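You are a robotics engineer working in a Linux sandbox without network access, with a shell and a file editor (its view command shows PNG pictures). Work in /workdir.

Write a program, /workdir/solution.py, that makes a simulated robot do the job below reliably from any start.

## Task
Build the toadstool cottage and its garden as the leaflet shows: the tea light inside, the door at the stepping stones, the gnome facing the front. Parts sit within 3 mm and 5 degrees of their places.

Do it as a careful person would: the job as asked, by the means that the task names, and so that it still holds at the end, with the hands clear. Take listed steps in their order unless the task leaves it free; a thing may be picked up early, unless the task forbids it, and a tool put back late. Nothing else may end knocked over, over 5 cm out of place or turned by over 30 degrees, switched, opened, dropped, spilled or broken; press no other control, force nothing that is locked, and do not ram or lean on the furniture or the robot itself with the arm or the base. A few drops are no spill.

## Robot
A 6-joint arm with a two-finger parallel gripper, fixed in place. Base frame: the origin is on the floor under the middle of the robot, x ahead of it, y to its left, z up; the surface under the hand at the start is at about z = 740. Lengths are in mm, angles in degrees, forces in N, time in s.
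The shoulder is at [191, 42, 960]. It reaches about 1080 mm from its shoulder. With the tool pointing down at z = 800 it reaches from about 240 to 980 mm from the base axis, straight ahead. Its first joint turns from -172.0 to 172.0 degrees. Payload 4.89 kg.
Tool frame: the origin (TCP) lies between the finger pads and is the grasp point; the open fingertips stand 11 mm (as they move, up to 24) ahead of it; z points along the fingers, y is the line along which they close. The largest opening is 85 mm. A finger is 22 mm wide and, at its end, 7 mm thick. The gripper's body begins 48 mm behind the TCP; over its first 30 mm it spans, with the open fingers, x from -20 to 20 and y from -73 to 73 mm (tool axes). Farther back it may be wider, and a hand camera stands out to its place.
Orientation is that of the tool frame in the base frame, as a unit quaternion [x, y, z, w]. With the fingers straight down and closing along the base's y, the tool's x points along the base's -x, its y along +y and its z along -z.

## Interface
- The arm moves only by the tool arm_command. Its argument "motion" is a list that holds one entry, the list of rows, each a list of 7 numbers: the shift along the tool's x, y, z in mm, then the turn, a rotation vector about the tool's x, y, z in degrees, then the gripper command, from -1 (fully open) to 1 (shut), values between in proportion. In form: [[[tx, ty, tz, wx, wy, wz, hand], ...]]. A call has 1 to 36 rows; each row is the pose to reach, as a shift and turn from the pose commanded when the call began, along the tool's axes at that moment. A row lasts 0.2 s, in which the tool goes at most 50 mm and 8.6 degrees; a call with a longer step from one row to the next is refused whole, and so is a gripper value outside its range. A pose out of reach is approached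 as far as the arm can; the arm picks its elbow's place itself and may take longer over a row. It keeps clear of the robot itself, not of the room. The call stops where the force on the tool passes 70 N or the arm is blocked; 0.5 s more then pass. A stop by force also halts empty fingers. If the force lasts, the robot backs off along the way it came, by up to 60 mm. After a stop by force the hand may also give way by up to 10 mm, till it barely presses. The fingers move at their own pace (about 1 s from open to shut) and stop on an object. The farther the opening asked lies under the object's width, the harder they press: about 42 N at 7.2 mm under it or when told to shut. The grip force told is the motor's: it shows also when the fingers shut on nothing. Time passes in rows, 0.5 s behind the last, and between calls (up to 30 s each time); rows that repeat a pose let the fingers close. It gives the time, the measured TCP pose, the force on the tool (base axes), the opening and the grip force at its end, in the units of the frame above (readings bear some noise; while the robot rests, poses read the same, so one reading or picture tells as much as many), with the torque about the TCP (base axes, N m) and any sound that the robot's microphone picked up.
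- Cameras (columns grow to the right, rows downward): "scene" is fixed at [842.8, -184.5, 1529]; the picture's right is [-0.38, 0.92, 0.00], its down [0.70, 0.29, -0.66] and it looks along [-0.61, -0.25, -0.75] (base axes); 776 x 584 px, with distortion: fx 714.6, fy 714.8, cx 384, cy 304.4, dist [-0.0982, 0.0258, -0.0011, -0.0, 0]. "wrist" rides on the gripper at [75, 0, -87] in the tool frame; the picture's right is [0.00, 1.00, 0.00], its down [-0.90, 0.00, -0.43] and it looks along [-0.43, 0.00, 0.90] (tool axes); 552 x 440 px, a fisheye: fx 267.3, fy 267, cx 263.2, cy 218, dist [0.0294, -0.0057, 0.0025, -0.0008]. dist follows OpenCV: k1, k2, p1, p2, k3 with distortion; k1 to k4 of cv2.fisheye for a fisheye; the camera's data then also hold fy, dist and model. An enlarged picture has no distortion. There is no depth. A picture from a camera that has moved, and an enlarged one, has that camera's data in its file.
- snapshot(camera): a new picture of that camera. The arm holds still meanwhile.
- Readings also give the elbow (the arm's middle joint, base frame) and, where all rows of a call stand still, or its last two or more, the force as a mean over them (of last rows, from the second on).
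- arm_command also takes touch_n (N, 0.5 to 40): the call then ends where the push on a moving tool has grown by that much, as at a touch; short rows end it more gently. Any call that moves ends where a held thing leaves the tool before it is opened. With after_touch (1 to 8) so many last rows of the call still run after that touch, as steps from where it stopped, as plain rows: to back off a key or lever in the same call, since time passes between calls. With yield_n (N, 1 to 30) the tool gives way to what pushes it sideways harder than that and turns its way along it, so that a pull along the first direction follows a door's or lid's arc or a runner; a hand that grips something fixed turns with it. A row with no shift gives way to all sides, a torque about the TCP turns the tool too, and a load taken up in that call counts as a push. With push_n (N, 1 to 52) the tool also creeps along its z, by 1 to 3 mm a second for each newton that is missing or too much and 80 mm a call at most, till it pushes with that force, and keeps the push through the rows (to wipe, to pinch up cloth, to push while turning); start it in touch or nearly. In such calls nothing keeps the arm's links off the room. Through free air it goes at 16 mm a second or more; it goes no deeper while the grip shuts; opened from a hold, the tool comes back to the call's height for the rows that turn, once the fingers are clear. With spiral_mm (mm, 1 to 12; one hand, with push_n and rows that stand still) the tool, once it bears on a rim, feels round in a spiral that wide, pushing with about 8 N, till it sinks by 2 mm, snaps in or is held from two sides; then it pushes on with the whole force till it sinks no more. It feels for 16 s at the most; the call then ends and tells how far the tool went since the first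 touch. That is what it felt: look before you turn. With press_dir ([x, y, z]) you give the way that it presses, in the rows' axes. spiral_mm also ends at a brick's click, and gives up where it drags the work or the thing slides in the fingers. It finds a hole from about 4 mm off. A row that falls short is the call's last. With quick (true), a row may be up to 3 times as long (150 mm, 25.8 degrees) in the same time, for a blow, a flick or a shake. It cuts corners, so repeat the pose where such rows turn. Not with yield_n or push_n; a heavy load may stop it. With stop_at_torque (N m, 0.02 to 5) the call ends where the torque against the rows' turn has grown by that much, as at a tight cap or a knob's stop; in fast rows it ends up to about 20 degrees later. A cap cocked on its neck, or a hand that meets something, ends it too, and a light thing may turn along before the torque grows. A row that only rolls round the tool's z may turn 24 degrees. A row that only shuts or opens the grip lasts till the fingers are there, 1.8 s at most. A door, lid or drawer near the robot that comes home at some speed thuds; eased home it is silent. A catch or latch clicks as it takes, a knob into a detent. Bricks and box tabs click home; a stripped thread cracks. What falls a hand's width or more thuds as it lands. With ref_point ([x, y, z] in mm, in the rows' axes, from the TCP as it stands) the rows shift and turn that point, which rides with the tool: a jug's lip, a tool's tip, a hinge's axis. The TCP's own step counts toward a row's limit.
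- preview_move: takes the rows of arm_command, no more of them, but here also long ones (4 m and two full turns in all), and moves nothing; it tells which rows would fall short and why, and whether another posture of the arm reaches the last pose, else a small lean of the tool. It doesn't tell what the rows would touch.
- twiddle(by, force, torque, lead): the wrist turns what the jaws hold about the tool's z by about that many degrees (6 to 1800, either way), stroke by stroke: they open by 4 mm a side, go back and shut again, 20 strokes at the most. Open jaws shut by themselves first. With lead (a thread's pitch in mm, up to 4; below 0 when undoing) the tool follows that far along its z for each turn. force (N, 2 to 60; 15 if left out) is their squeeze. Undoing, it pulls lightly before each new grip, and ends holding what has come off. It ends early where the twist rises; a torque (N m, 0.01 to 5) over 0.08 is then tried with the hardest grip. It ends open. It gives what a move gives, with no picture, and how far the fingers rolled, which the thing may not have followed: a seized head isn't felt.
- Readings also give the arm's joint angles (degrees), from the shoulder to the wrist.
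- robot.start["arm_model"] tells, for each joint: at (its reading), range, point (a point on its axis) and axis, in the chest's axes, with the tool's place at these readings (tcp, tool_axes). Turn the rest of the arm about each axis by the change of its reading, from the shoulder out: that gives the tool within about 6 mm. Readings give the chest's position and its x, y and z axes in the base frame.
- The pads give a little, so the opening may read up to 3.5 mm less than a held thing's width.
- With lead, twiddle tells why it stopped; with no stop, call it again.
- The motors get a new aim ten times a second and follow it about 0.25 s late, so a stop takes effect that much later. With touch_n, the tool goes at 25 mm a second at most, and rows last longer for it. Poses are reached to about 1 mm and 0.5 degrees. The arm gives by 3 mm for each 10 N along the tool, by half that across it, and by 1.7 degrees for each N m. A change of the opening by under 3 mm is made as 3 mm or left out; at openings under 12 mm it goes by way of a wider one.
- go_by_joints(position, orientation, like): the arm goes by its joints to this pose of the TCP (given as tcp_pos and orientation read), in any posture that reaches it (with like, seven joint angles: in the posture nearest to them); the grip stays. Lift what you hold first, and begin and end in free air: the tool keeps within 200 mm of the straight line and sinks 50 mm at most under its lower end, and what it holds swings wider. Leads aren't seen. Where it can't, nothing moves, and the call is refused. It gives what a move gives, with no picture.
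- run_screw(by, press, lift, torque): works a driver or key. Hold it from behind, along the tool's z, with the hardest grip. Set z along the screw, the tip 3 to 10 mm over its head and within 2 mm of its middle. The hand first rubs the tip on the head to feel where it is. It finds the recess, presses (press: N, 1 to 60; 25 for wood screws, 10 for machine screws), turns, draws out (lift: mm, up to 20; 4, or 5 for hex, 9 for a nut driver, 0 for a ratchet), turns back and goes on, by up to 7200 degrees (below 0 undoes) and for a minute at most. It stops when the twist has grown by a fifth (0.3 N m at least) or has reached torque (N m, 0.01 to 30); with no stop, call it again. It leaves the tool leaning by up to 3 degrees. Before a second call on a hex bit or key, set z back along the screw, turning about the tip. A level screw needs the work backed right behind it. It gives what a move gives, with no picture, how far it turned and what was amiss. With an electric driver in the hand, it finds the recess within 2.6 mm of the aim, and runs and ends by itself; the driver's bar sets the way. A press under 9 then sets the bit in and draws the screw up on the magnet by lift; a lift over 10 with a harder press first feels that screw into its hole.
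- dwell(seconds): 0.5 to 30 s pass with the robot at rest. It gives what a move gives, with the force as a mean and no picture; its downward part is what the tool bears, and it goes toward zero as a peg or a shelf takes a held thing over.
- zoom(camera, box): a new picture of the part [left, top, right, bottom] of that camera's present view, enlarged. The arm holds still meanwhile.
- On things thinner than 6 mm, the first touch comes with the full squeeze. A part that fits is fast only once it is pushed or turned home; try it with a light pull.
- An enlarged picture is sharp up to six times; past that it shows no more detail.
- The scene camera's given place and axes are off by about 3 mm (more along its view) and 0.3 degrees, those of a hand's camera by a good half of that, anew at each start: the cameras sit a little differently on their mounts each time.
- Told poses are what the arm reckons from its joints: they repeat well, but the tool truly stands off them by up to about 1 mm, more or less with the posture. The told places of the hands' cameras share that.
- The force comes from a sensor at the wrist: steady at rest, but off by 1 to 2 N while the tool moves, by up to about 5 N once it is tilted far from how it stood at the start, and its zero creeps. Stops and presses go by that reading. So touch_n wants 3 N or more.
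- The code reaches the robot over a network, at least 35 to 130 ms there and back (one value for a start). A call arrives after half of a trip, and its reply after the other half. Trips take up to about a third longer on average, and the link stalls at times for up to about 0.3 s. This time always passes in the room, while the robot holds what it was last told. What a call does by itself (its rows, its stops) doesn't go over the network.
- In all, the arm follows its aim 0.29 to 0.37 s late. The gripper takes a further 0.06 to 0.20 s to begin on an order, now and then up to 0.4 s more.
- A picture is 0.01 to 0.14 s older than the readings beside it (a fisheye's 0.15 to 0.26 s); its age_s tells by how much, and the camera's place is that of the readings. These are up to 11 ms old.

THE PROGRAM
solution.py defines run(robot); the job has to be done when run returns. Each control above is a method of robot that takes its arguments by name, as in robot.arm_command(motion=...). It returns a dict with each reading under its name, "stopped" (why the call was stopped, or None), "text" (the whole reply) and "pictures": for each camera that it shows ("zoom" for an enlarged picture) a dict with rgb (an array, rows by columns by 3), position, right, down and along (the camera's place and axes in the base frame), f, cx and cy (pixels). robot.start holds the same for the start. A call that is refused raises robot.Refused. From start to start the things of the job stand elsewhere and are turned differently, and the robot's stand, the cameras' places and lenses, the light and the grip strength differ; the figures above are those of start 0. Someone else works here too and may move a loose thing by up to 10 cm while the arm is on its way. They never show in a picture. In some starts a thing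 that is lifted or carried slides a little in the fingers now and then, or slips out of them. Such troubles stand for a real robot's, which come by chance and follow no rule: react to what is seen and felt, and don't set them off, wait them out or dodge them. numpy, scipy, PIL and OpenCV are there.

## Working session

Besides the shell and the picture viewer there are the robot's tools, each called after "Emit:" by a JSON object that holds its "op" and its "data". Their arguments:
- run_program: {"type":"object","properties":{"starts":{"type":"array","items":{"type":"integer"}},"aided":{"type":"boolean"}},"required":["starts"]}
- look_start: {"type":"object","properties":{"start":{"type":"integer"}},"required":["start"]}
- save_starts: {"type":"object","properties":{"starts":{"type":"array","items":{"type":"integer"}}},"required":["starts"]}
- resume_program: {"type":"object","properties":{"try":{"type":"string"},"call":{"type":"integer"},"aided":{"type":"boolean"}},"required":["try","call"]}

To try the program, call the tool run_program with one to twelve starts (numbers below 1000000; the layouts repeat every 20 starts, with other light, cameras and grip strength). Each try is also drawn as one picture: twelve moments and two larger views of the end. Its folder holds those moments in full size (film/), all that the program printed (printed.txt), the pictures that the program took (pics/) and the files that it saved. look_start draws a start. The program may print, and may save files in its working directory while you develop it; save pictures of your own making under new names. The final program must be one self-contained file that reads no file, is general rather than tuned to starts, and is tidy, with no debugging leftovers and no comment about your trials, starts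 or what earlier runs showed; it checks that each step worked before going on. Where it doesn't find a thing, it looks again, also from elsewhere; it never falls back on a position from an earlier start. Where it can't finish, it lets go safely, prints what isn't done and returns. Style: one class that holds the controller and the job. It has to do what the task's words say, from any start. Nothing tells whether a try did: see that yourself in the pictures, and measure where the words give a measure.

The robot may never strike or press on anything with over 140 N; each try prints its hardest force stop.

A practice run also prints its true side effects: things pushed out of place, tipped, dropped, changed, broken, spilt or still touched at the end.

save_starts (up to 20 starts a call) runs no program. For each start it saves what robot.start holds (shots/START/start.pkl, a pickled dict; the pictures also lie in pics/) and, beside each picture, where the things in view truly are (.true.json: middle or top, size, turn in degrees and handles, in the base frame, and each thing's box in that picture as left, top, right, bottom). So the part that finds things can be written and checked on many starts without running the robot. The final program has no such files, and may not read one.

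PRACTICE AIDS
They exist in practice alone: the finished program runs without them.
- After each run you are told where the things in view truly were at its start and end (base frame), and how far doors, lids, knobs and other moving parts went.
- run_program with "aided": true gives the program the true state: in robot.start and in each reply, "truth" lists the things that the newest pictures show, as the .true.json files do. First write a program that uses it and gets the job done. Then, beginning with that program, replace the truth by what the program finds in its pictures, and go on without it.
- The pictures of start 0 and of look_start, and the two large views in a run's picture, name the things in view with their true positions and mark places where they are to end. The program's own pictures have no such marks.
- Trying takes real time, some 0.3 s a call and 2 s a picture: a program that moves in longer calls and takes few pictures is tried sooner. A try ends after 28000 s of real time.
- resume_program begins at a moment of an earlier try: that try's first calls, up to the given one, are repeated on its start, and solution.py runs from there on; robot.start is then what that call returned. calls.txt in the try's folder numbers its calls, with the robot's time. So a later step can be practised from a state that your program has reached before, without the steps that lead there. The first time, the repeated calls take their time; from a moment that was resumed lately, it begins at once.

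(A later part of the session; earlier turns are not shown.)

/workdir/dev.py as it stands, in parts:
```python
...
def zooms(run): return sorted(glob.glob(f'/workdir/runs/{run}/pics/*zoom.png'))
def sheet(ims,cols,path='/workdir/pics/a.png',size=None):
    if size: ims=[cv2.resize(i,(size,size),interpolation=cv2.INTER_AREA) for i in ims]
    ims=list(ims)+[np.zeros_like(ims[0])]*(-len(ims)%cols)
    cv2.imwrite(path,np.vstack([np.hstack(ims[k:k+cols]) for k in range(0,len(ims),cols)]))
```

```bash
cd /workdir && cat src/e_builder.py
```

```text
# -------------------------------------------------------------------------------------------- the job

SEEN = 0.45
TRIES = 6


class CottageBuilder:
    """Controls the arm and builds the cottage.  A step that goes wrong raises RuntimeError."""

    def __init__(self, robot):
        self.robot = robot
        self.note(robot.start)
        self.opening = OPEN
        self.lens = robot.start["pictures"]["wrist"]
        self.mount = inverse(self.hand) @ camera_pose(self.lens)
        self.mount_error = np.eye(4)
        self.cast = np.array([0, 0, 4.4])
        self.kinds = make_kinds()
        self.steps = make_steps()
        self.plate_shape = body(plate_solids())
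        self.plate = None
        self.fixtures = []
        self.slots = []
        self.pieces = [Record(kind=self.kinds[step.name], at=None, last=None) for step in self.steps]
        self.held = None

    def run(self):
        try:
            self.find_plate()
            self.find_kit()
            for step in self.steps:
                self.carry_out(step)
        except (RuntimeError, self.robot.Refused) as trouble:
            print("Stopped:", trouble)
        self.withdraw()
        missing = [step.name for step in self.steps if step.piece is None]
        print("Not done: " + ", ".join(missing) if missing else "The cottage and its garden are built.")

    # ---- the arm

    def note(self, reading):
        self.reading = reading
        tool = np.eye(4)
        tool[:3, :3] = Rotation.from_quat(reading["orientation"]).as_matrix()
        tool[:3, 3] = reading["tcp_pos"]
        self.hand = tool @ TOOL

    def rows(self, path):
        steps = [inverse(self.hand @ TOOL) @ T @ TOOL for T in path]
        return [[[*D[:3, 3].tolist(), *Rotation.from_matrix(D[:3, :3]).as_rotvec(degrees=True).tolist(),
                  1 - 2 * self.opening / OPEN] for D in steps]]

    def follow(self, path, **options):
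        """Runs through the poses; tells whether the arm went all the way without a stop."""
        while path:
            count = next((k for k, T in enumerate(path) if k == 36 or angle_between(self.hand, T) > 165), len(path))
            self.note(self.robot.arm_command(motion=self.rows(path[:count]), **options))
            if self.held and self.reading["width"] < self.held.width - 2.5:
                piece, self.held = self.held.piece, None
                piece.last = self.hand
                raise RuntimeError(f"the {piece.kind.name} slipped out of the fingers")
            if self.reading["stopped"] or distance(self.hand, path[count - 1]) > 6:
                return False
            path = path[count:]
        return True

    def move(self, *poses):
        if not self.follow(through([self.hand, *poses], 30 if self.held else 42)):
            raise RuntimeError(f"the arm did not get there ({self.reading['stopped']})")

    def settle(self, goal):
        """Takes out the last fraction of a millimetre that the joints' friction leaves."""
        self.move(goal)
        for _ in range(4):
            error = goal[:3, 3] - self.hand[:3, 3]
            if np.linalg.norm(error[:2]) < 0.25:
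                break
            self.follow([shifted(self.hand, 0.7 * error)] * 2)

    def feel_down(self, level, force, slow=()):
        """Lowers the TCP to that level or to a touch, slowly near the levels given; tells if nothing touched."""
        heights = [self.hand[2, 3]]
        while heights[-1] > level:
            near = any(abs(heights[-1] - z) < 4.5 for z in slow)
            heights.append(max(level, heights[-1] - (1 if near else 3)))
        return self.follow([raised(self.hand, z - heights[0]) for z in heights[1:]], touch_n=force)

    def set_fingers(self, opening):
        if opening != self.opening:
            self.opening = opening
            self.follow([self.hand] * 3)

    def in_reach(self, *poses):
        path = through(poses, 60, 30)
        path = [path[k] for k in thinned(path, 36)]
        if max(abs(wrist_turn(T)) for T in poses[1:]) > 160:
            return False
        return "every row is in reach" in self.robot.preview_move(motion=self.rows(path))["text"]

    def outline(self):
        """Boxes round the hand and what it holds."""
        if not self.held:
            return np.vstack([hand_boxes(self.opening), hand_boxes(self.reading["width"])])
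        cloud = apply(self.held.pose, self.held.piece.kind.shape.cloud)
        return np.vstack([hand_boxes(self.held.width), [np.c_[cloud.min(0), cloud.max(0)]]])

    def route(self, goal, *beyond):
        """Corners of a clear way to the goal (up, across, down), or None."""
        boxes, cloud = self.outline(), self.obstacles()
        height = max(self.hand[2, 3], goal[2, 3])
        if distance(raised(self.hand, height - self.hand[2, 3]), raised(goal, height - goal[2, 3])) > 40:
            height = max(height, *(self.floor + 95 + T[2, 3] - lowest(boxes, T) for T in (self.hand, goal)))
        for away in (0, 35, 80, 140):
            for extra in range(0, 240, 20):
                tops = [shifted(T, (*away * unit(T[:2, 3]), height + extra - T[2, 3])) for T in (self.hand, goal)]
                corners = [self.hand, *tops, goal]
                across = through(corners if away else tops, 20, 12)
                if gap(cloud, boxes, across[2:-3] if away else across) > 11:
                    if self.in_reach(*corners, *beyond):
                        return corners[1:]
                    break
        return None

    def travel(self, goal, way=None):
        way = way or self.route(goal)
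        if way is None:
            raise RuntimeError("there is no clear way for the hand")
        for corner in way:
            if distance(self.hand, corner) > 2 or angle_between(self.hand, corner) > 1:
                self.move(corner)

    # ---- what is known of the table

    @property
    def floor(self):
        return TABLE_HEIGHT + BOARD_THICKNESS if self.plate is None else self.plate[2, 3] - PLATE_THICKNESS

    def bodies(self, but=None):
        return self.fixtures + [(p.kind.shape, p.at) for p in self.pieces if p.at is not None and p is not but]

    def obstacles(self, but=None):
        return np.vstack([np.zeros((1, 3)), *(apply(T, shape.cloud) for shape, T in self.bodies(but))])

    def level_under(self, point):
        """The height of the table, board, plate or rack under a point."""
        levels = [self.floor - BOARD_THICKNESS]
        for shape, T in self.fixtures:
            top = T[2, 3] + shape.cloud[:, 2].max()
            if share_inside(np.array([[*point[:2], top - 1]]), [(shape, T)]):
                levels.append(top)
        return max(levels)

    # ---- the camera

    def photograph(self, point, radius):
        """An enlarged picture of what lies within the radius of a point."""
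        local = apply(inverse(self.hand @ self.mount), point)
        half = radius * self.lens["f"] / np.linalg.norm(local)
        middle = through_lens(self.lens, local)
        height, width = self.lens["rgb"].shape[:2]
        part = np.clip([*(middle - half), *(middle + half)], 0, [width, height] * 2).astype(int).tolist()
        picture = self.robot.zoom(camera="wrist", box=part)["pictures"]["zoom"]
        view = make_view(picture, camera_pose(picture) @ self.mount_error, self.cast)
        view.hand = camera_pose(picture) @ inverse(self.mount)
        view.fingers = body([solid(box(*b), "dark", 12) for b in hand_boxes(self.reading["width"])[1:]])
        return view

    def viewpoint(self, point, yaw, slant, span, pitch=0):
        """The hand's pose from which the camera sees the point that far off, at that slant to the fingers."""
        sight = span * np.array([np.sin(np.radians(slant)), 0, -np.cos(np.radians(slant))])
        return pose(*point, yaw, pitch) @ pose(*(-sight - self.mount[:3, 3]))

    def look_from(self, viewpoints, point, radius):
        """A picture from the first of the viewpoints that the hand can get to, or None."""
        self.opening = OPEN
        cloud, boxes = self.obstacles(), hand_boxes(OPEN)
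        for T in viewpoints:
            if abs(wrist_turn(T)) < 155 and gap(cloud, boxes, [T]) > 14 and self.in_reach(self.hand, T):
                way = self.route(T)
                if way:
                    self.travel(T, way)
                    self.follow([self.hand])
                    return self.photograph(point, radius)
        return None

    def survey(self, points):
        """Wide pictures of the ground round each point."""
        views = []
        for point in points:
            yaw = neutral_yaw(point)
            choices = [self.viewpoint(point, yaw + turn, 12, 290, pitch)
                       for pitch in (0, 15, 30) for turn in (0, -70, 70, -140, 140)]
            views.append(self.look_from(choices, point, 125))
        return [view for view in views if view]

    def look_closely(self, piece, T, earlier):
        """A picture from the side that shows most of the piece, other than the sides of earlier views."""
        shape, others = piece.kind.shape, self.bodies(piece)
        point, choices = apply(T, shape.middle), []
        for yaw, (slant, pitch) in itertools.product(range(0, 360, 30), ((24, 0), (41, 0), (15, 25))):
            hand = self.viewpoint(point, yaw, slant, 170 + shape.radius, pitch)
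            eye = (hand @ self.mount)[:3, 3]
            if abs(wrist_turn(hand)) < 155 and all(unit(eye - point) @ unit(v.camera[:3, 3] - point) < 0.88 for v in earlier):
                worth = len(visible_edges(shape, T, eye, others))
                choices.append((worth * (1 - abs(wrist_turn(hand) - wrist_turn(self.hand)) / 600 - pitch / 60), hand))
        choices.sort(key=lambda choice: -choice[0])
        view = self.look_from([hand for _, hand in choices], point, shape.radius + 14)
        if view is None:
            raise RuntimeError(f"the camera cannot get a view of the {piece.kind.name}")
        return view

    def screen(self, views, piece=None):
        """Tells the views what else is known to stand in them."""
        for view in views:
            view.others = self.bodies(piece) + ([(view.fingers, view.hand)] if view.hand is not None else [])
        return views

    # ---- finding things

    def candidates(self, area, thing, rests, count, piece=None):
        """Rated poses of a thing in a chart, the best first, apart from places that are taken."""
        shape, step = thing.shape, max(3.0, np.degrees(6 / thing.shape.radius))
        found = []
        others = self.bodies(piece)
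        self.screen(area.views, piece)
        for upright, poses in itertools.groupby(rests, lambda T: lean(T) < 1):
            span = 360 if not upright else 360 / thing.turns if thing.turns else step
            guesses = sweep(area, shape, list(poses), np.linspace(0, span, int(np.ceil(span / step)), endpoint=False))
            free = (T for T in itertools.islice(guesses, 12 * count)
                    if share_inside(apply(T, shape.cloud[thinned(shape.cloud, 80)]), others) < 0.35)
            for T in itertools.islice(free, count):
                views = showing(area.views, shape, T)
                if views:
                    turns = [turned_about(T, apply(T, shape.middle), k * step / 2) for k in (0, -1, 1)]
                    T = best_near(views, shape, turns, grid(7.5, 1.5), 1.0)[1]
                    T = refine(views, shape, T, (3, 3, 0, 0, 0, 4), reaches=(3, 1.5, 1))
                    found.append((rating(views, shape, T), T))
        return sorted(found, key=lambda item: -item[0])

    def find_fixture(self, area, thing, level):
        found = self.candidates(area, thing, [pose(z=level)], 3)
        return found[0][1] if found and found[0][0] > 0.25 else None

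    def find_plate(self):
        """Finds the base plate, feels its height and calibrates the hand's camera on its holes."""
        level = self.floor + PLATE_THICKNESS
        picture = self.robot.start["pictures"]["scene"]
        scene = make_view(picture, camera_pose(picture))
        area = chart([scene], [self.hand[:3, 3]], 800)
        tint = sample(scene.tint, project(scene, np.dstack([area.ground, np.full(area.ground.shape[:2], level)])))
        green = cv2.morphologyEx(np.uint8((tint[..., 0] < -0.25) & (tint[..., 1] < -0.4)), cv2.MORPH_OPEN, np.ones((7, 7)))
        count, labels, sizes, _ = cv2.connectedComponentsWithStats(green)
        if count < 2:
            raise RuntimeError("the base plate is not to be seen")
        lawn = labels == 1 + np.argmax(sizes[1:, cv2.CC_STAT_AREA])
        scene.tint -= np.median(tint[lawn], 0) - np.float32(COLOURS["lawn"][:3])
        middle = np.r_[area.ground[lawn].mean(0), level]
        leaflet = make_leaflet()
        leaflet_at = self.find_fixture(chart([scene], [middle], 450), leaflet, self.floor)
        self.fixtures = [] if leaflet_at is None else [(leaflet.shape, leaflet_at)]
        plate = Record(shape=self.plate_shape, turns=1)
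        guess = self.find_fixture(chart(self.survey([middle]), [middle], 180), plate, level)
        if guess is None:
            raise RuntimeError("the base plate is not to be seen")
        self.plate = raised(guess, self.feel_level(apply(guess, (-80, 0, 0))) - level)
        self.fixtures.append((self.plate_shape, self.plate))
        self.calibrate()

    def feel_level(self, point):
        above = pose(*point, neutral_yaw(point)) @ pose(z=finger_reach(0))
        self.opening = 0.0
        self.travel(raised(above, 12))
        if self.feel_down(above[2, 3] - 12, 3, above[2, 3] + np.arange(-8, 9, 8)):
            raise RuntimeError("the base plate is not to be felt")
        level = self.hand[2, 3] - finger_reach(0)
        self.move(raised(self.hand, 40))
        return level

    def calibrate(self):
        views = []
        for turn, u in ((-90, -105), (-90, 0), (0, 0), (90, 0), (90, -105)):
            point = apply(self.plate, (u, 15, 0))
            views.append(self.look_from([self.viewpoint(point, neutral_yaw(point) + turn, 12, 200)], point, 72))
        views = [view for view in views if view]
        holes = body(plate_holes())
        told = [view.camera for view in views]
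        v = fit_edges(views, holes, lambda v: [inverse(c @ nudge(v[6:])) @ self.plate @ nudge(v[:6]) for c in told],
                      (10, 10, 0, 0, 0, 2, 3, 3, 4, 0.3, 0.3, 0.3), (6, 5, 4, 3, 2, 1, 0.7, 0.5))
        self.plate[:] = self.plate @ nudge(v[:6])
        self.mount_error = nudge(v[6:])
        tints = []
        for view in views:
            view.camera = view.camera @ self.mount_error
            points, colours = visible_skin(self.plate_shape, self.plate, view.camera[:3, 3])
            pixels = project(view, apply(self.plate, points[colours == "lawn"]))
            tints.append(sample(view.tint, pixels[in_picture(view, pixels), None])[:, 0])
        self.cast = self.cast + np.median(np.vstack(tints), 0) - COLOURS["lawn"][:3]
        if len(views) < 3 or rating(views, holes, self.plate) < SEEN:
            raise RuntimeError("the holes of the base plate are not clear")

    def kit_points(self):
        """Points on the board from which wide pictures show all that belongs to the kit."""
        spots = [(210, 10), (210, 200), (40, 200), (-130, 200), (-290, 190), (-290, 20), (-130, 30), (40, 30)]
        return apply(self.plate, [(u, v, -10) for u, v in spots])

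    def find_kit(self):
        """Finds the board, the racks and the pieces, as far as they show in one survey."""
        area = chart(self.survey(self.kit_points()), self.kit_points(), 180)
        board = make_board()
        board_at = self.find_fixture(area, board, self.floor)
        for rack in make_racks(self.kinds):
            T = self.find_fixture(area, rack, self.floor)
            if T is not None:
                self.fixtures.append((rack.bare, T))
                self.slots += [(name, T @ slot) for name, slot in rack.slots]
        if board_at is not None:
            self.fixtures.append((board.shape, board_at))
        for name, T in self.slots:
            piece = next(p for p in self.pieces if p.kind.name == name and p.at is None)
            if rating(self.screen(showing(area.views, piece.kind.shape, T)), piece.kind.shape, T) > 0.4:
                piece.at = T
        for kind in self.kinds.values():
            for piece in self.pieces:
                if piece.kind is kind and piece.at is None:
                    found = self.whereabouts(piece, area)
                    piece.at = found[0] if found else None

    def whereabouts(self, piece, area):
        """Where the piece may be in a chart, the likeliest pose first."""
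        kind = piece.kind
        found = self.candidates(area, kind, [pose(z=self.floor)], 3, piece)
        if not found or found[0][0] < 0.65:
            levels = self.floor + np.array([-BOARD_THICKNESS, 0, PLATE_THICKNESS])
            rests = [raised(T, level) for T in (np.eye(4), *kind.lying) for level in levels]
            found += self.candidates(area, kind, rests, 4, piece)
        return [T for merit, T in sorted(found, key=lambda item: -item[0]) if merit > 0.3]

    def fit(self, piece, views, T, reach):
        """The piece's pose near T, and how well it suits the views."""
        kind, shape = piece.kind, piece.kind.shape
        self.screen(views, piece)
        if reach:
            T = best_near(views, shape, [T], grid(reach, 1.0), 0.7)[1]
            if kind.turns == 1:
                T = best_near(views, shape, [T @ pose(yaw=a) for a in range(0, 360, 15)], grid(1, 1), 0.5, 250)[1]
        spin = 6 * bool(kind.turns)
        free = refine(views, shape, T, (2, 2, 2.5, 3, 3, spin), T @ pose(*shape.middle), (3, 2, 1.2, 0.7))
        merit = rating(views, shape, free)
        if lean(free) < 10:
            level = min((T[2, 3], self.level_under(free[:3, 3])), key=lambda z: abs(z - free[2, 3]))
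            upright = pose(*apply(free, shape.middle)[:2], level, heading(free)) @ pose(*-shape.middle[:2])
            upright = refine(views, shape, upright, (1.5, 1.5, 0, 0, 0, spin), reaches=(1.5, 1, 0.6))
            if rating(views, shape, upright) > merit - 0.04:
                return upright, rating(views, shape, upright)
        return free, merit

    def confirm(self, piece, T):
        """Looks closely for the piece near T; if it is there, notes its pose and gives the views."""
        views = []
        for _ in range(3 if piece.kind.turns == 1 or lean(T) > 10 else 1):
            views.append(self.look_closely(piece, T, views))
            T, merit = self.fit(piece, views, T, 8 if len(views) == 1 else 3)
        piece.at = T if merit > SEEN else None
        return views if merit > SEEN else None

    def locate(self, piece):
        """Makes sure where the piece is, searching for it if need be.  Gives the close views of it."""
        if piece.at is not None:
            piece.last = piece.at
            views = self.confirm(piece, piece.at)
            if views:
                return views
        regions = [self.kit_points(), self.kit_points() * (1.1, 1.1, 1), self.kit_points() * (0.9, 0.9, 1)]
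        if piece.last is not None:
            regions.insert(0, [(*piece.last[:2, 3] + d, self.floor) for d in ((45, 45), (45, -45), (-45, -45), (-45, 45))])
        for points in regions:
            for T in self.whereabouts(piece, chart(self.survey(points), points, 160))[:3]:
                views = self.confirm(piece, T)
                if views:
                    return views
        raise RuntimeError(f"the {piece.kind.name} is not to be found")

    # ---- handling pieces

    def plan(self, piece, places):
        """The best grip with which the piece can be taken and set down at one of the places."""
        kind, others = piece.kind, self.obstacles(piece)
        nearby = {}

        def room(hand, T, grip, lifts):
            key = T[:3, 3].tobytes()
            if key not in nearby:
                nearby[key] = others[np.linalg.norm(others[:, :2] - T[:2, 3], axis=1) < 260]
            boxes = hand_boxes(grip.opening)
            floor = min(self.floor, apply(T, kind.shape.cloud)[:, 2].min())
            low = min(lowest(boxes, hand), lowest(hand_boxes(grip.width), hand))
            if abs(wrist_turn(hand)) > 155 or lean(hand) > 65 or low < floor + 1:
                return 0
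            cloud = nearby[key][nearby[key][:, 2] > floor + 0.5]
            own = gap(apply(T, kind.shape.cloud), boxes, [hand])
            return min(own + 2 * (own > 1.5), gap(cloud, boxes, [raised(hand, z) for z in lifts]))

        plans = []
        for grip in grips(kind):
            if len(plans) > 5 and grip.cost > sorted(plan.cost for plan in plans)[5]:
                break
            hand = piece.at @ grip.hand
            first = room(hand, piece.at, grip, (0, 20, 45))
            if first < 1.5:
                continue
            cost = grip.cost + 0.7 * max(0, 6 - first) + abs(wrist_turn(hand)) / 200 + lean(hand) / 40
            for T in sorted(places, key=lambda T: abs(wrist_turn(T @ grip.hand) - wrist_turn(hand))):
                second = room(T @ grip.hand, T, grip, (0, 20, 45, 80))
                if second > 1.5:
                    swing = abs(wrist_turn(T @ grip.hand) - wrist_turn(hand))
                    plans.append(Record(cost=cost + 0.7 * max(0, 6 - second) + swing / 200, grip=grip, place=T))
                if second > 6:
                    break
        for plan in sorted(plans, key=lambda plan: plan.cost)[:40]:
            hand, end = piece.at @ plan.grip.hand, plan.place @ plan.grip.hand
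            if self.in_reach(self.hand, raised(end, 90), end, raised(end, 90)) and self.route(raised(hand, 55), hand):
                return plan
        return None

    def pick(self, piece, grip, views):
        kind = piece.kind
        self.opening = OPEN
        self.travel(raised(piece.at @ grip.hand, 55))
        self.follow([self.hand])
        view = self.photograph(apply(piece.at, kind.shape.middle), kind.shape.radius + 10)
        T, _ = self.fit(piece, [*views, view], piece.at, 0)
        if rating([view], kind.shape, T) < 0.8 * SEEN:
            raise RuntimeError(f"the {kind.name} is no longer where it was")
        if not kind.turns:
            T = T @ pose(yaw=heading(inverse(T) @ piece.at))
        piece.at = T
        hand = T @ grip.hand
        self.set_fingers(grip.opening)
        above = apply(T, kind.shape.cloud)[:, 2].max() - lowest(hand_boxes(grip.opening), hand)
        self.move(raised(hand, min(55, above + 8)))
        touched = not self.feel_down(hand[2, 3] + 1, 5, (hand[2, 3],))
        if touched and self.hand[2, 3] > hand[2, 3] + 2.5:
            self.move(raised(hand, 55))
            raise RuntimeError(f"the fingers met something at the {kind.name}")
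        if not touched:
            self.settle(hand)
        lateral = apply(inverse(self.hand), hand[:3, 3])[1]
        in_hand = pose(y=-lateral) @ inverse(self.hand) @ T
        self.set_fingers(0.0 if kind.squeeze is None else grip.width - kind.squeeze)
        width = self.reading["width"]
        if not grip.width - (kind.squeeze or 0) - 3.5 < width < grip.width + 3.5:
            self.set_fingers(grip.opening)
            self.move(raised(hand, 55))
            raise RuntimeError(f"the fingers did not close on the {kind.name}")
        self.held = Record(piece=piece, grip=grip, width=width, pose=in_hand, origin=T)
        piece.at = None
        self.held.view = self.look_at_held()
        self.move(raised(self.hand, 24))

    def look_at_held(self):
        shape = self.held.piece.kind.shape
        return self.photograph(apply(self.hand @ self.held.pose, shape.middle), min(shape.radius + 6, 60))

    def insert(self, place, depth):
        """Brings the held piece over its place and lowers it that deep, feeling for the opening if need be."""
        self.travel(raised(place @ inverse(self.held.pose), depth + 25))
        self.follow([self.hand])
        self.look_at_held()
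        goal = place @ inverse(self.held.pose)
        seat = goal[2, 3]
        rim = seat + depth
        self.feel_down(rim + 6, 4)
        for offset in search_pattern(0.8, 3):
            self.settle(shifted(raised(goal, depth + 4), offset))
            for force in (4, 8, 14):
                self.feel_down(seat - 3, force, (rim, seat))
                if not seat + 1.2 < self.hand[2, 3] < rim - 2:
                    break
            if self.hand[2, 3] < seat + min(2.5, depth / 2):
                return
            self.move(raised(self.hand, rim + 4 - self.hand[2, 3]))
        raise RuntimeError(f"the {self.held.piece.kind.name} does not go in")

    def release(self):
        held, self.held = self.held, None
        held.piece.at = self.hand @ held.pose
        self.set_fingers(held.grip.opening)
        self.move(raised(self.hand, 55))

    def put_back(self):
        """Returns a held piece to where it was taken from."""
        if self.held:
            self.insert(self.held.origin, PEG)
            self.release()

    def withdraw(self):
        try:
            self.put_back()
            self.opening = OPEN
            self.move(raised(self.hand, max(0, self.floor + 260 - self.hand[2, 3])))
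        except (RuntimeError, self.robot.Refused) as trouble:
            print("While withdrawing:", trouble)

    # ---- the steps

    def place_of(self, step):
        """Where the step's piece belongs, given how the pieces that bear it really stand."""
        place = self.plate @ step.place
        if step.hosts:
            top = (0, 0, step.hosts[0].piece.kind.shape.cloud[:, 2].max())
            real = np.array([apply(host.piece.at, top) for host in step.hosts]) @ [1, 1j, 0]
            drawn = np.array([apply(self.plate @ host.place, top) for host in step.hosts]) @ [1, 1j, 0]
            shift = np.mean(real - drawn)
            turn = np.angle(np.sum((real - real.mean()) * np.conj(drawn - drawn.mean())), deg=True)
            place = shifted(place @ pose(yaw=turn), (shift.real, shift.imag, 0))
        return place

    def check(self, piece, place):
        """Looks whether a piece that was set down stands at the place."""
        views = []
        for _ in range(2):
            views.append(self.look_closely(piece, place, views))
        T, merit = self.fit(piece, views, place, 0)
        shift, turn = deviation(piece.kind, T, place)
        piece.at = T
        if merit < SEEN or shift > 2.5 or turn > (20 if piece.kind.name == "smoke puff" else 4):
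            raise RuntimeError(f"the {piece.kind.name} does not sit right")

    def carry_out(self, step):
        taken = [other.piece for other in self.steps]
        piece = min((p for p in self.pieces if p.kind.name == step.name and not any(p is q for q in taken)),
                    key=lambda p: np.inf if p.at is None else distance(p.at, self.plate))
        for _ in range(TRIES):
            try:
                self.put_back()
                views = self.locate(piece)
                place = self.place_of(step)
                plan = self.plan(piece, alike(piece.kind, place))
                if plan is None:
                    raise RuntimeError(f"there is no room to grip the {step.name}")
                self.pick(piece, plan.grip, views)
                self.insert(plan.place, step.depth)
                self.release()
                self.check(piece, plan.place)
                step.piece = piece
                return
            except RuntimeError as trouble:
                print(f"Trying again: {trouble}.")
        raise RuntimeError(f"the {step.name} could not be put in place")


def run(robot):
    CottageBuilder(robot).run()
```

```bash
cd /workdir && cat src/z_dev.py build.sh t12.py t3.py dev.py geo.py; ls; ls runs
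```

```text
# ---- development wrapper
import pickle, time as _time, traceback as _tb
np.set_printoptions(precision=2, suppress=True, linewidth=200)
LOG = [None]
def log(*a): print(*a, file=LOG[0], flush=True)
def fmt(T):
    if T is None: return 'None'
    y, p, r = Rotation.from_matrix(T[:3, :3]).as_euler('ZYX', degrees=True)
    return '(%.1f %.1f %.1f|%.1f %.1f %.1f)' % (*T[:3, 3], y, p, r)
class Rec:
    def __init__(s, robot):
        s.r = robot; s.start = robot.start; s.Refused = robot.Refused; s.n = 0; s.truth = {}; s.f = open('calls.pkl', 'wb') if not hasattr(robot, 'replay') else None
        s.save('start', {}, robot.start)
    def save(s, name, kw, r):
        for t in r.get('truth') or []: s.truth.setdefault(t['name'], []).append((s.n, t))
        if s.f:
            r = dict(r); r['pictures'] = {k: {a: b for a, b in p.items() if a != 'rgb'} for k, p in (r.get('pictures') or {}).items()}
            pickle.dump((name, kw, r), s.f); s.f.flush()
    def __getattr__(s, name):
        def f(**kw):
            s.n += 1
            r = getattr(s.r, name)(**kw); s.save(name, kw, r); return r
        return f
class Dev(CottageBuilder):
    def say(s, *a): log('%4d %5.0f' % (s.robot.n, s.reading['time_s']), *a)
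    def true(s, name, T):
        L = [(np.linalg.norm(np.array(t['centre']) - apply(T, s.kinds[name].shape.middle)), t) for k, v in s.robot.truth.items() for n, t in v[-6:] if name.split()[-1] in k and name.split()[0] in k and n >= s.robot.n - 1 and 'centre' in t] if T is not None else []
        if not L: return ''
        t = min(L, key=lambda a: a[0])[1]
        return 'TRUE d=%s yaw %s tilt %s' % (np.round(np.array(t['centre']) - apply(T, s.kinds[name].shape.middle), 1), wrap(t['yaw'] + 180), t['tilt'])
    def follow(s, path, **o):
        r = super().follow(path, **o)
        if not r or 'touch_n' in o: s.say('   follow', o, 'to', fmt(path[-1]) if path else '', 'at', s.reading['tcp_pos'], s.reading['ft_force'], s.reading['width'], (s.reading['stopped'] or '')[:60])
        return r
    def fit(s, piece, views, T, reach):
        U, m = super().fit(piece, views, T, reach)
        s.say('  fit', piece.kind.name, len(views), fmt(U), '%.2f' % m, 'moved', (U - T)[:3, 3], s.true(piece.kind.name, U)); return U, m
    def candidates(s, area, thing, rests, count, piece=None):
        t = _time.time(); f = super().candidates(area, thing, rests, count, piece)
        s.say('  cand', getattr(thing, 'name', '%.0f' % thing.shape.radius), '%.1fs' % (_time.time() - t), ' '.join('%.2f%s' % (m, fmt(T)) for m, T in f[:3])); return f
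    def plan(s, piece, places):
        t = _time.time(); p = super().plan(piece, places)
        s.say('  plan', '%.1fs' % (_time.time() - t), *(('cost %.1f' % p.cost, 'grip', fmt(p.grip.hand), p.grip.opening, 'to', fmt(p.place), 'hand', fmt(p.place @ p.grip.hand)) if p else ('NONE',))); return p
    def look_at_held(s):
        v = super().look_at_held()
        s.say('  held', s.held.width, s.reading['width'], fmt(s.held.pose), s.true(s.held.piece.kind.name, s.hand @ s.held.pose)); return v
    def calibrate(s):
        super().calibrate(); s.say('plate', fmt(s.plate), 'mount', fmt(s.mount_error), s.cast)
    def find_kit(s):
        super().find_kit(); s.say('unseen', [p.kind.name for p in s.pieces if p.at is None])
    def carry_out(s, step):
        s.say('STEP', step.name, 'cpu %.0f' % _time.process_time()); super().carry_out(step)
_print = print
def print(*a, **k):
    _print(*a, **k)
    if 'file' not in k: _print('!!!', *a, file=LOG[0], flush=True)
def run(robot):
    LOG[0] = LOG[0] or open('log.txt', 'w')
    try: Dev(Rec(robot)).run()
    except Exception: log(_tb.format_exc()); raise
#!/bin/sh
cd /workdir
if [ "$1" = final ]; then cat src/[a-y]_*.py > solution.py; else cat src/*.py > solution.py; fi
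python -c "import ast;ast.parse(open('/workdir/solution.py').read())" && wc -l solution.py
from dev import *
import sys,pickle,time
exec(source('a','b','c','d','e','z')); LOG[0]=sys.stdout
from geo import start,truth
class R:
    Refused=KeyError; replay=1
for s in map(int,sys.argv[1:]):
    r=R(); r.start=start(s); t=time.time(); b=Dev(Rec(r)); print('init',time.time()-t,{k.name:[round(lean(T)) for T in k.lying] for k in b.kinds.values()} if s==0 else s,file=sys.stdout)
    T,C=pickle.load(open(f'/tmp/sv{s}.pkl','rb'))
    V=[make_view(p,camera_pose(p)@C) for p in map(raw,zooms(f'009_start{s}'))]
    b.survey=lambda pts:[V[2]] if len(pts)==1 else V[:8]
    b.feel_level=lambda p:765.6; b.calibrate=lambda:None
    b.find_plate(); b.plate[:]=T; b.find_kit()
from t2 import *
import pickle, sys
from geo import truth
def pfit(build,p,sets,spread,pspread=1.,reaches=(3,2,1.2,.8,.6),free=None):
    """sets: list of [views,T]; fits shape params and poses"""
    p=dict(p); keys=free or list(p); n=len(keys); spread=np.array(spread,float); fr=np.flatnonzero(spread>0); m=len(fr)
    for reach in reaches:
        sh=body(build(**p)); alt=[body(build(**{**p,k:p[k]+.3})) for k in keys]
        J=[];O=[];W=[]
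        for si,(V,T) in enumerate(sets):
            for v in V:
                e=trace(v,sh,T,1500)
                if len(e.points)<8: continue
                off,cl=edge_offsets(v,e,reach); Jr=np.zeros((len(off),n+m*len(sets)))
                for k,a in enumerate(alt):
                    e2=trace(v,a,T,9000)
                    d,i=cKDTree(np.c_[e2.pixels,doubled(e2.normals)*6]).query(np.c_[e.pixels,doubled(e.normals)*6])
                    Jr[:,k]=np.sum((e2.pixels[i]-e.pixels)*e2.normals[i],1)*np.sign(np.sum(e2.normals[i]*e.normals,1))/e.scale/.3*(d/e.scale<1.6)
                for k,f in enumerate(fr):
                    Jr[:,n+m*si+k]=np.sum((project(v,apply(T@nudge(np.eye(6)[f]*.01),e.points))-e.pixels)*e.normals,1)/.01/e.scale
                J.append(np.clip(Jr,-3,3));O.append(off);W.append(cl/(.09+1/e.scale**2)*.3)
        J=np.vstack(J);O=np.concatenate(O);W=np.concatenate(W); st=np.zeros(J.shape[1])
        pr=np.r_[[pspread]*n,np.tile(spread[fr],len(sets))]
        for wd in reach*np.array([1,.6,.4,.3]):
            w=W/(1+((O-J@st)/max(wd,.2))**2)**2
            st=np.linalg.solve(J.T@(J*w[:,None])+np.diag(pr**-2.),J.T@(w*O))
        for k,key in enumerate(keys): p[key]=round(p[key]+st[k],2)
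        for si,s in enumerate(sets):
            v=np.zeros(6); v[fr]=st[n+m*si:n+m*si+m]; s[1]=s[1]@nudge(v)
    return p
def survey(s):
    f=f'/tmp/sv{s}.pkl'
    F=zooms(f'009_start{s}')
    if not os.path.exists(f):
        t=[t for t in truth(s) if t['name']=='fir trunk'][0]['centre']
        V,T,C,v=calib(F[8:13],pose(t[0]-216.3,t[1]-217,765.6,.2)); pickle.dump((T,C),open(f,'wb'))
    T,C=pickle.load(open(f,'rb'))
    return [make_view(p,camera_pose(p)@C) for p in map(raw,F)],T,C
def tr(s,name): return sorted([t for t in truth(s) if name in t['name']],key=lambda t:t['centre'])
def crop(v,sh,T,size=400,extra=()):
    c=project(v,apply(T,sh.middle)); r=sh.radius*1.15*v.lens['f']/apply(inverse(v.camera)@T,sh.middle)[2]
    k=size/2/r; im=cv2.warpAffine((255*(v.rgb/255)**.75).astype(np.uint8)[...,::-1],np.array([[k,0,size/2-k*c[0]],[0,k,size/2-k*c[1]]]),(size,size),flags=cv2.INTER_CUBIC)
    for s_,T_ in [(sh,T),*extra]:
        for p in (trace(v,s_,T_,3000).pixels-c)*k+size/2: cv2.circle(im,(int(p[0]*8),int(p[1]*8)),5,(255,0,255),-1,cv2.LINE_AA,3)
    return im
def seeing(V,sh,T,m=30): return [v for v in V if in_picture(v,project(v,apply(T,sh.middle)),m)]
def rounded(x0,x1,y0,y1,r):
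    a=np.radians(np.arange(0,91,15))
    return [(cx+sx*r*np.cos(t),cy+sy*r*np.sin(t)) for cx,sx in((x0+r,-1),(x1-r,1)) for cy,sy in((y0+r,-1),(y1-r,1)) for t in a]
S=(0,2,3,5,8,10,11,12,14,15,17,19)
import numpy as np, cv2, json, glob, os
np.set_printoptions(precision=2,suppress=True,linewidth=170)
def source(*names):
    return ''.join(open(f).read() for f in sorted(glob.glob('/workdir/src/*.py')) if os.path.basename(f)[0] in names)
def raw(f):
    p=json.load(open(f[:-4]+'.json')); p['rgb']=cv2.imread(f)[...,::-1].copy(); return p
def zooms(run): return sorted(glob.glob(f'/workdir/runs/{run}/pics/*zoom.png'))
def sheet(ims,cols,path='/workdir/pics/a.png',size=None):
    if size: ims=[cv2.resize(i,(size,size),interpolation=cv2.INTER_AREA) for i in ims]
    ims=list(ims)+[np.zeros_like(ims[0])]*(-len(ims)%cols)
    cv2.imwrite(path,np.vstack([np.hstack(ims[k:k+cols]) for k in range(0,len(ims),cols)]))
import numpy as np, cv2, json, pickle
def load(path):
    p=json.load(open(path+'.json')); p['rgb']=cv2.imread(path+'.png')[...,::-1].copy(); return p
def proj(p,P):
    P=np.asarray(P,float); sh=P.shape[:-1]; P=P.reshape(-1,3)
    R=np.array([p['right'],p['down'],p['along']]); c=(P-np.array(p['position']))@R.T
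    z=np.maximum(c[:,2],1e-6); x=c[:,0]/z; y=c[:,1]/z
    m=p.get('model')
    if m=='fisheye':
        k=p['dist']; r=np.hypot(c[:,0],c[:,1])+1e-9; t=np.arctan2(r,c[:,2]); td=t*(1+k[0]*t**2+k[1]*t**4+k[2]*t**6+k[3]*t**8)
        x=c[:,0]/r*td; y=c[:,1]/r*td
    elif m=='radial':
        k1,k2,p1,p2,k3=p['dist']; r2=x*x+y*y; g=1+k1*r2+k2*r2**2+k3*r2**3
        x,y=x*g+2*p1*x*y+p2*(r2+2*x*x), y*g+p1*(r2+2*y*y)+2*p2*x*y
    return np.stack([p['cx']+p['f']*x,p['cy']+p.get('fy',p['f'])*y],-1).reshape(sh+(2,))
def ortho(p,x0,x1,y0,y1,z,s):
    X,Y=np.meshgrid(np.arange(x0,x1,1/s),np.arange(y1,y0,-1/s))
    uv=proj(p,np.stack([X,Y,np.full_like(X,z)],-1)).astype(np.float32)
    return cv2.remap(p['rgb'],uv[...,0],uv[...,1],cv2.INTER_CUBIC)
def start(s): return pickle.load(open(f'/workdir/shots/{s}/start.pkl','rb'))
def truth(s):
    T={}
    for c in ('scene','wrist'):
        for t in json.load(open(f'/workdir/shots/{s}/pics/000_{c}.true.json'))['things']:
            T[(t['name'],tuple(t['centre']))]=t
    return list(T.values())
build.sh
dev.py
geo.py
lib0.py
pics
runs
shots
side.py
solution.py
src
start0
t1.py
t10.py
t11.py
t12.py
t2.py
t3.py
t4.py
t5.py
t6.py
t7.py
t8.py
t9.py
002_start1
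003_start0
004_start0
005_start0
006_start0
007_start1
008_start1
009_start0
009_start10
009_start11
009_start12
009_start14
009_start15
009_start17
009_start19
009_start2
009_start3
009_start5
009_start8
010_start18
011_start0
```

View /workdir/start0/pics/000_scene.png

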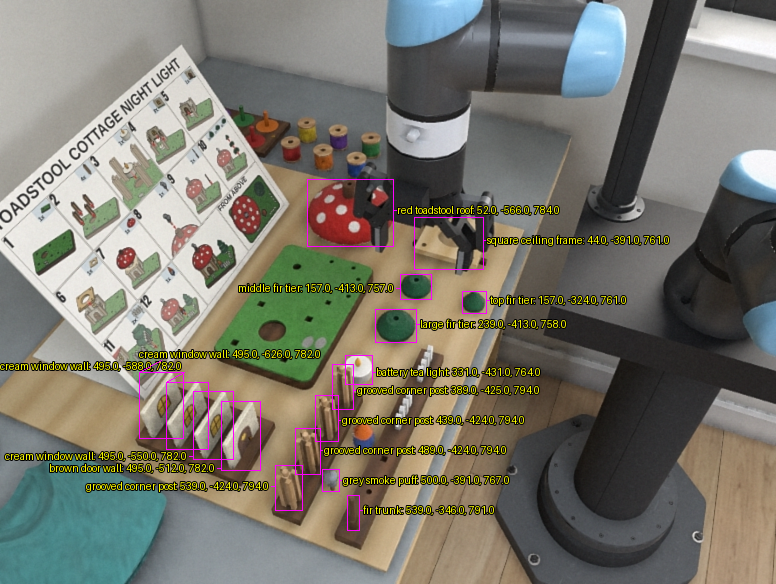

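```bash
cd /workdir && python - <<'E'
from dev import *
Z=zooms('009_start0')
sheet([cv2.imread(f) for f in Z[:8]],4,size=400)
E
cat t2.py
```

```text
from dev import *
exec(source('a','b','c'))
def overlay(view,items,zoom=1,gamma=.75):
    im=(255*(view.rgb/255)**gamma).astype(np.uint8)[...,::-1].copy()
    im=cv2.resize(im,None,fx=zoom,fy=zoom,interpolation=cv2.INTER_CUBIC)
    for sh,T in items:
        for p in trace(view,sh,T,3000).pixels: cv2.circle(im,(int(round(((p[0]+.5)*zoom-.5)*8)),int(round(((p[1]+.5)*zoom-.5)*8))),5,(255,0,255),-1,cv2.LINE_AA,3)
    return im
def plate_shape(x0=-166,x1=62,y0=-66,y1=84,r=11):
    a=np.radians(np.arange(0,91,15))
    out=[(cx+sx*r*np.cos(t),cy+sy*r*np.sin(t)) for cx,sx in((x0+r,-1),(x1-r,1)) for cy,sy in((y0+r,-1),(y1-r,1)) for t in a]
    return solid(slab(out,-19,0),'lawn',2.5)
holes=[square_hole(x,y,5) for x in(-38,38) for y in(-38,38)]+[square_hole(-76,50,4),round_hole(0,0,19.4),round_hole(-124,-24,6.35)]+[round_hole(x,y,3.4) for x,y in((-153,20),(-153,56),(-134,72),(-98,72))]
def calib(F,T0,dz=0):
    sh=body(holes); V=[make_view(p,camera_pose(p)) for p in map(raw,F)]
    told=[v.camera for v in V]
    def place(v):
        T=T0@nudge(v[:6]); C=nudge(v[6:]); return [inverse(c@C)@T for c in told]
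    v=fit_edges(V,sh,place,[10,10,0,0,0,2,3,3,4,.3,.3,.3],(6,5,4,3,2,1,.7,.5))
    T=T0@nudge(v[:6]); C=nudge(v[6:])
    for w in V: w.camera=w.camera@C
    return V,T,C,v
if __name__=='__main__':
    from geo import truth
    for s in (0,2,3,5,8,10,11,12,14,15,17,19):
        t=[t for t in truth(s) if t['name']=='fir trunk'][0]['centre']
        V,T,C,v=calib(zooms(f'009_start{s}')[8:13],pose(t[0]-216.3,t[1]-217,765.6,.2))
        res=[]
        for w in V:
            T2=refine([w],body(holes),T,[2,2,0,0,0,0]); res+=list((T2-T)[:2,3])
        print(s,v[[0,1,5]],v[6:],np.array(res))
```

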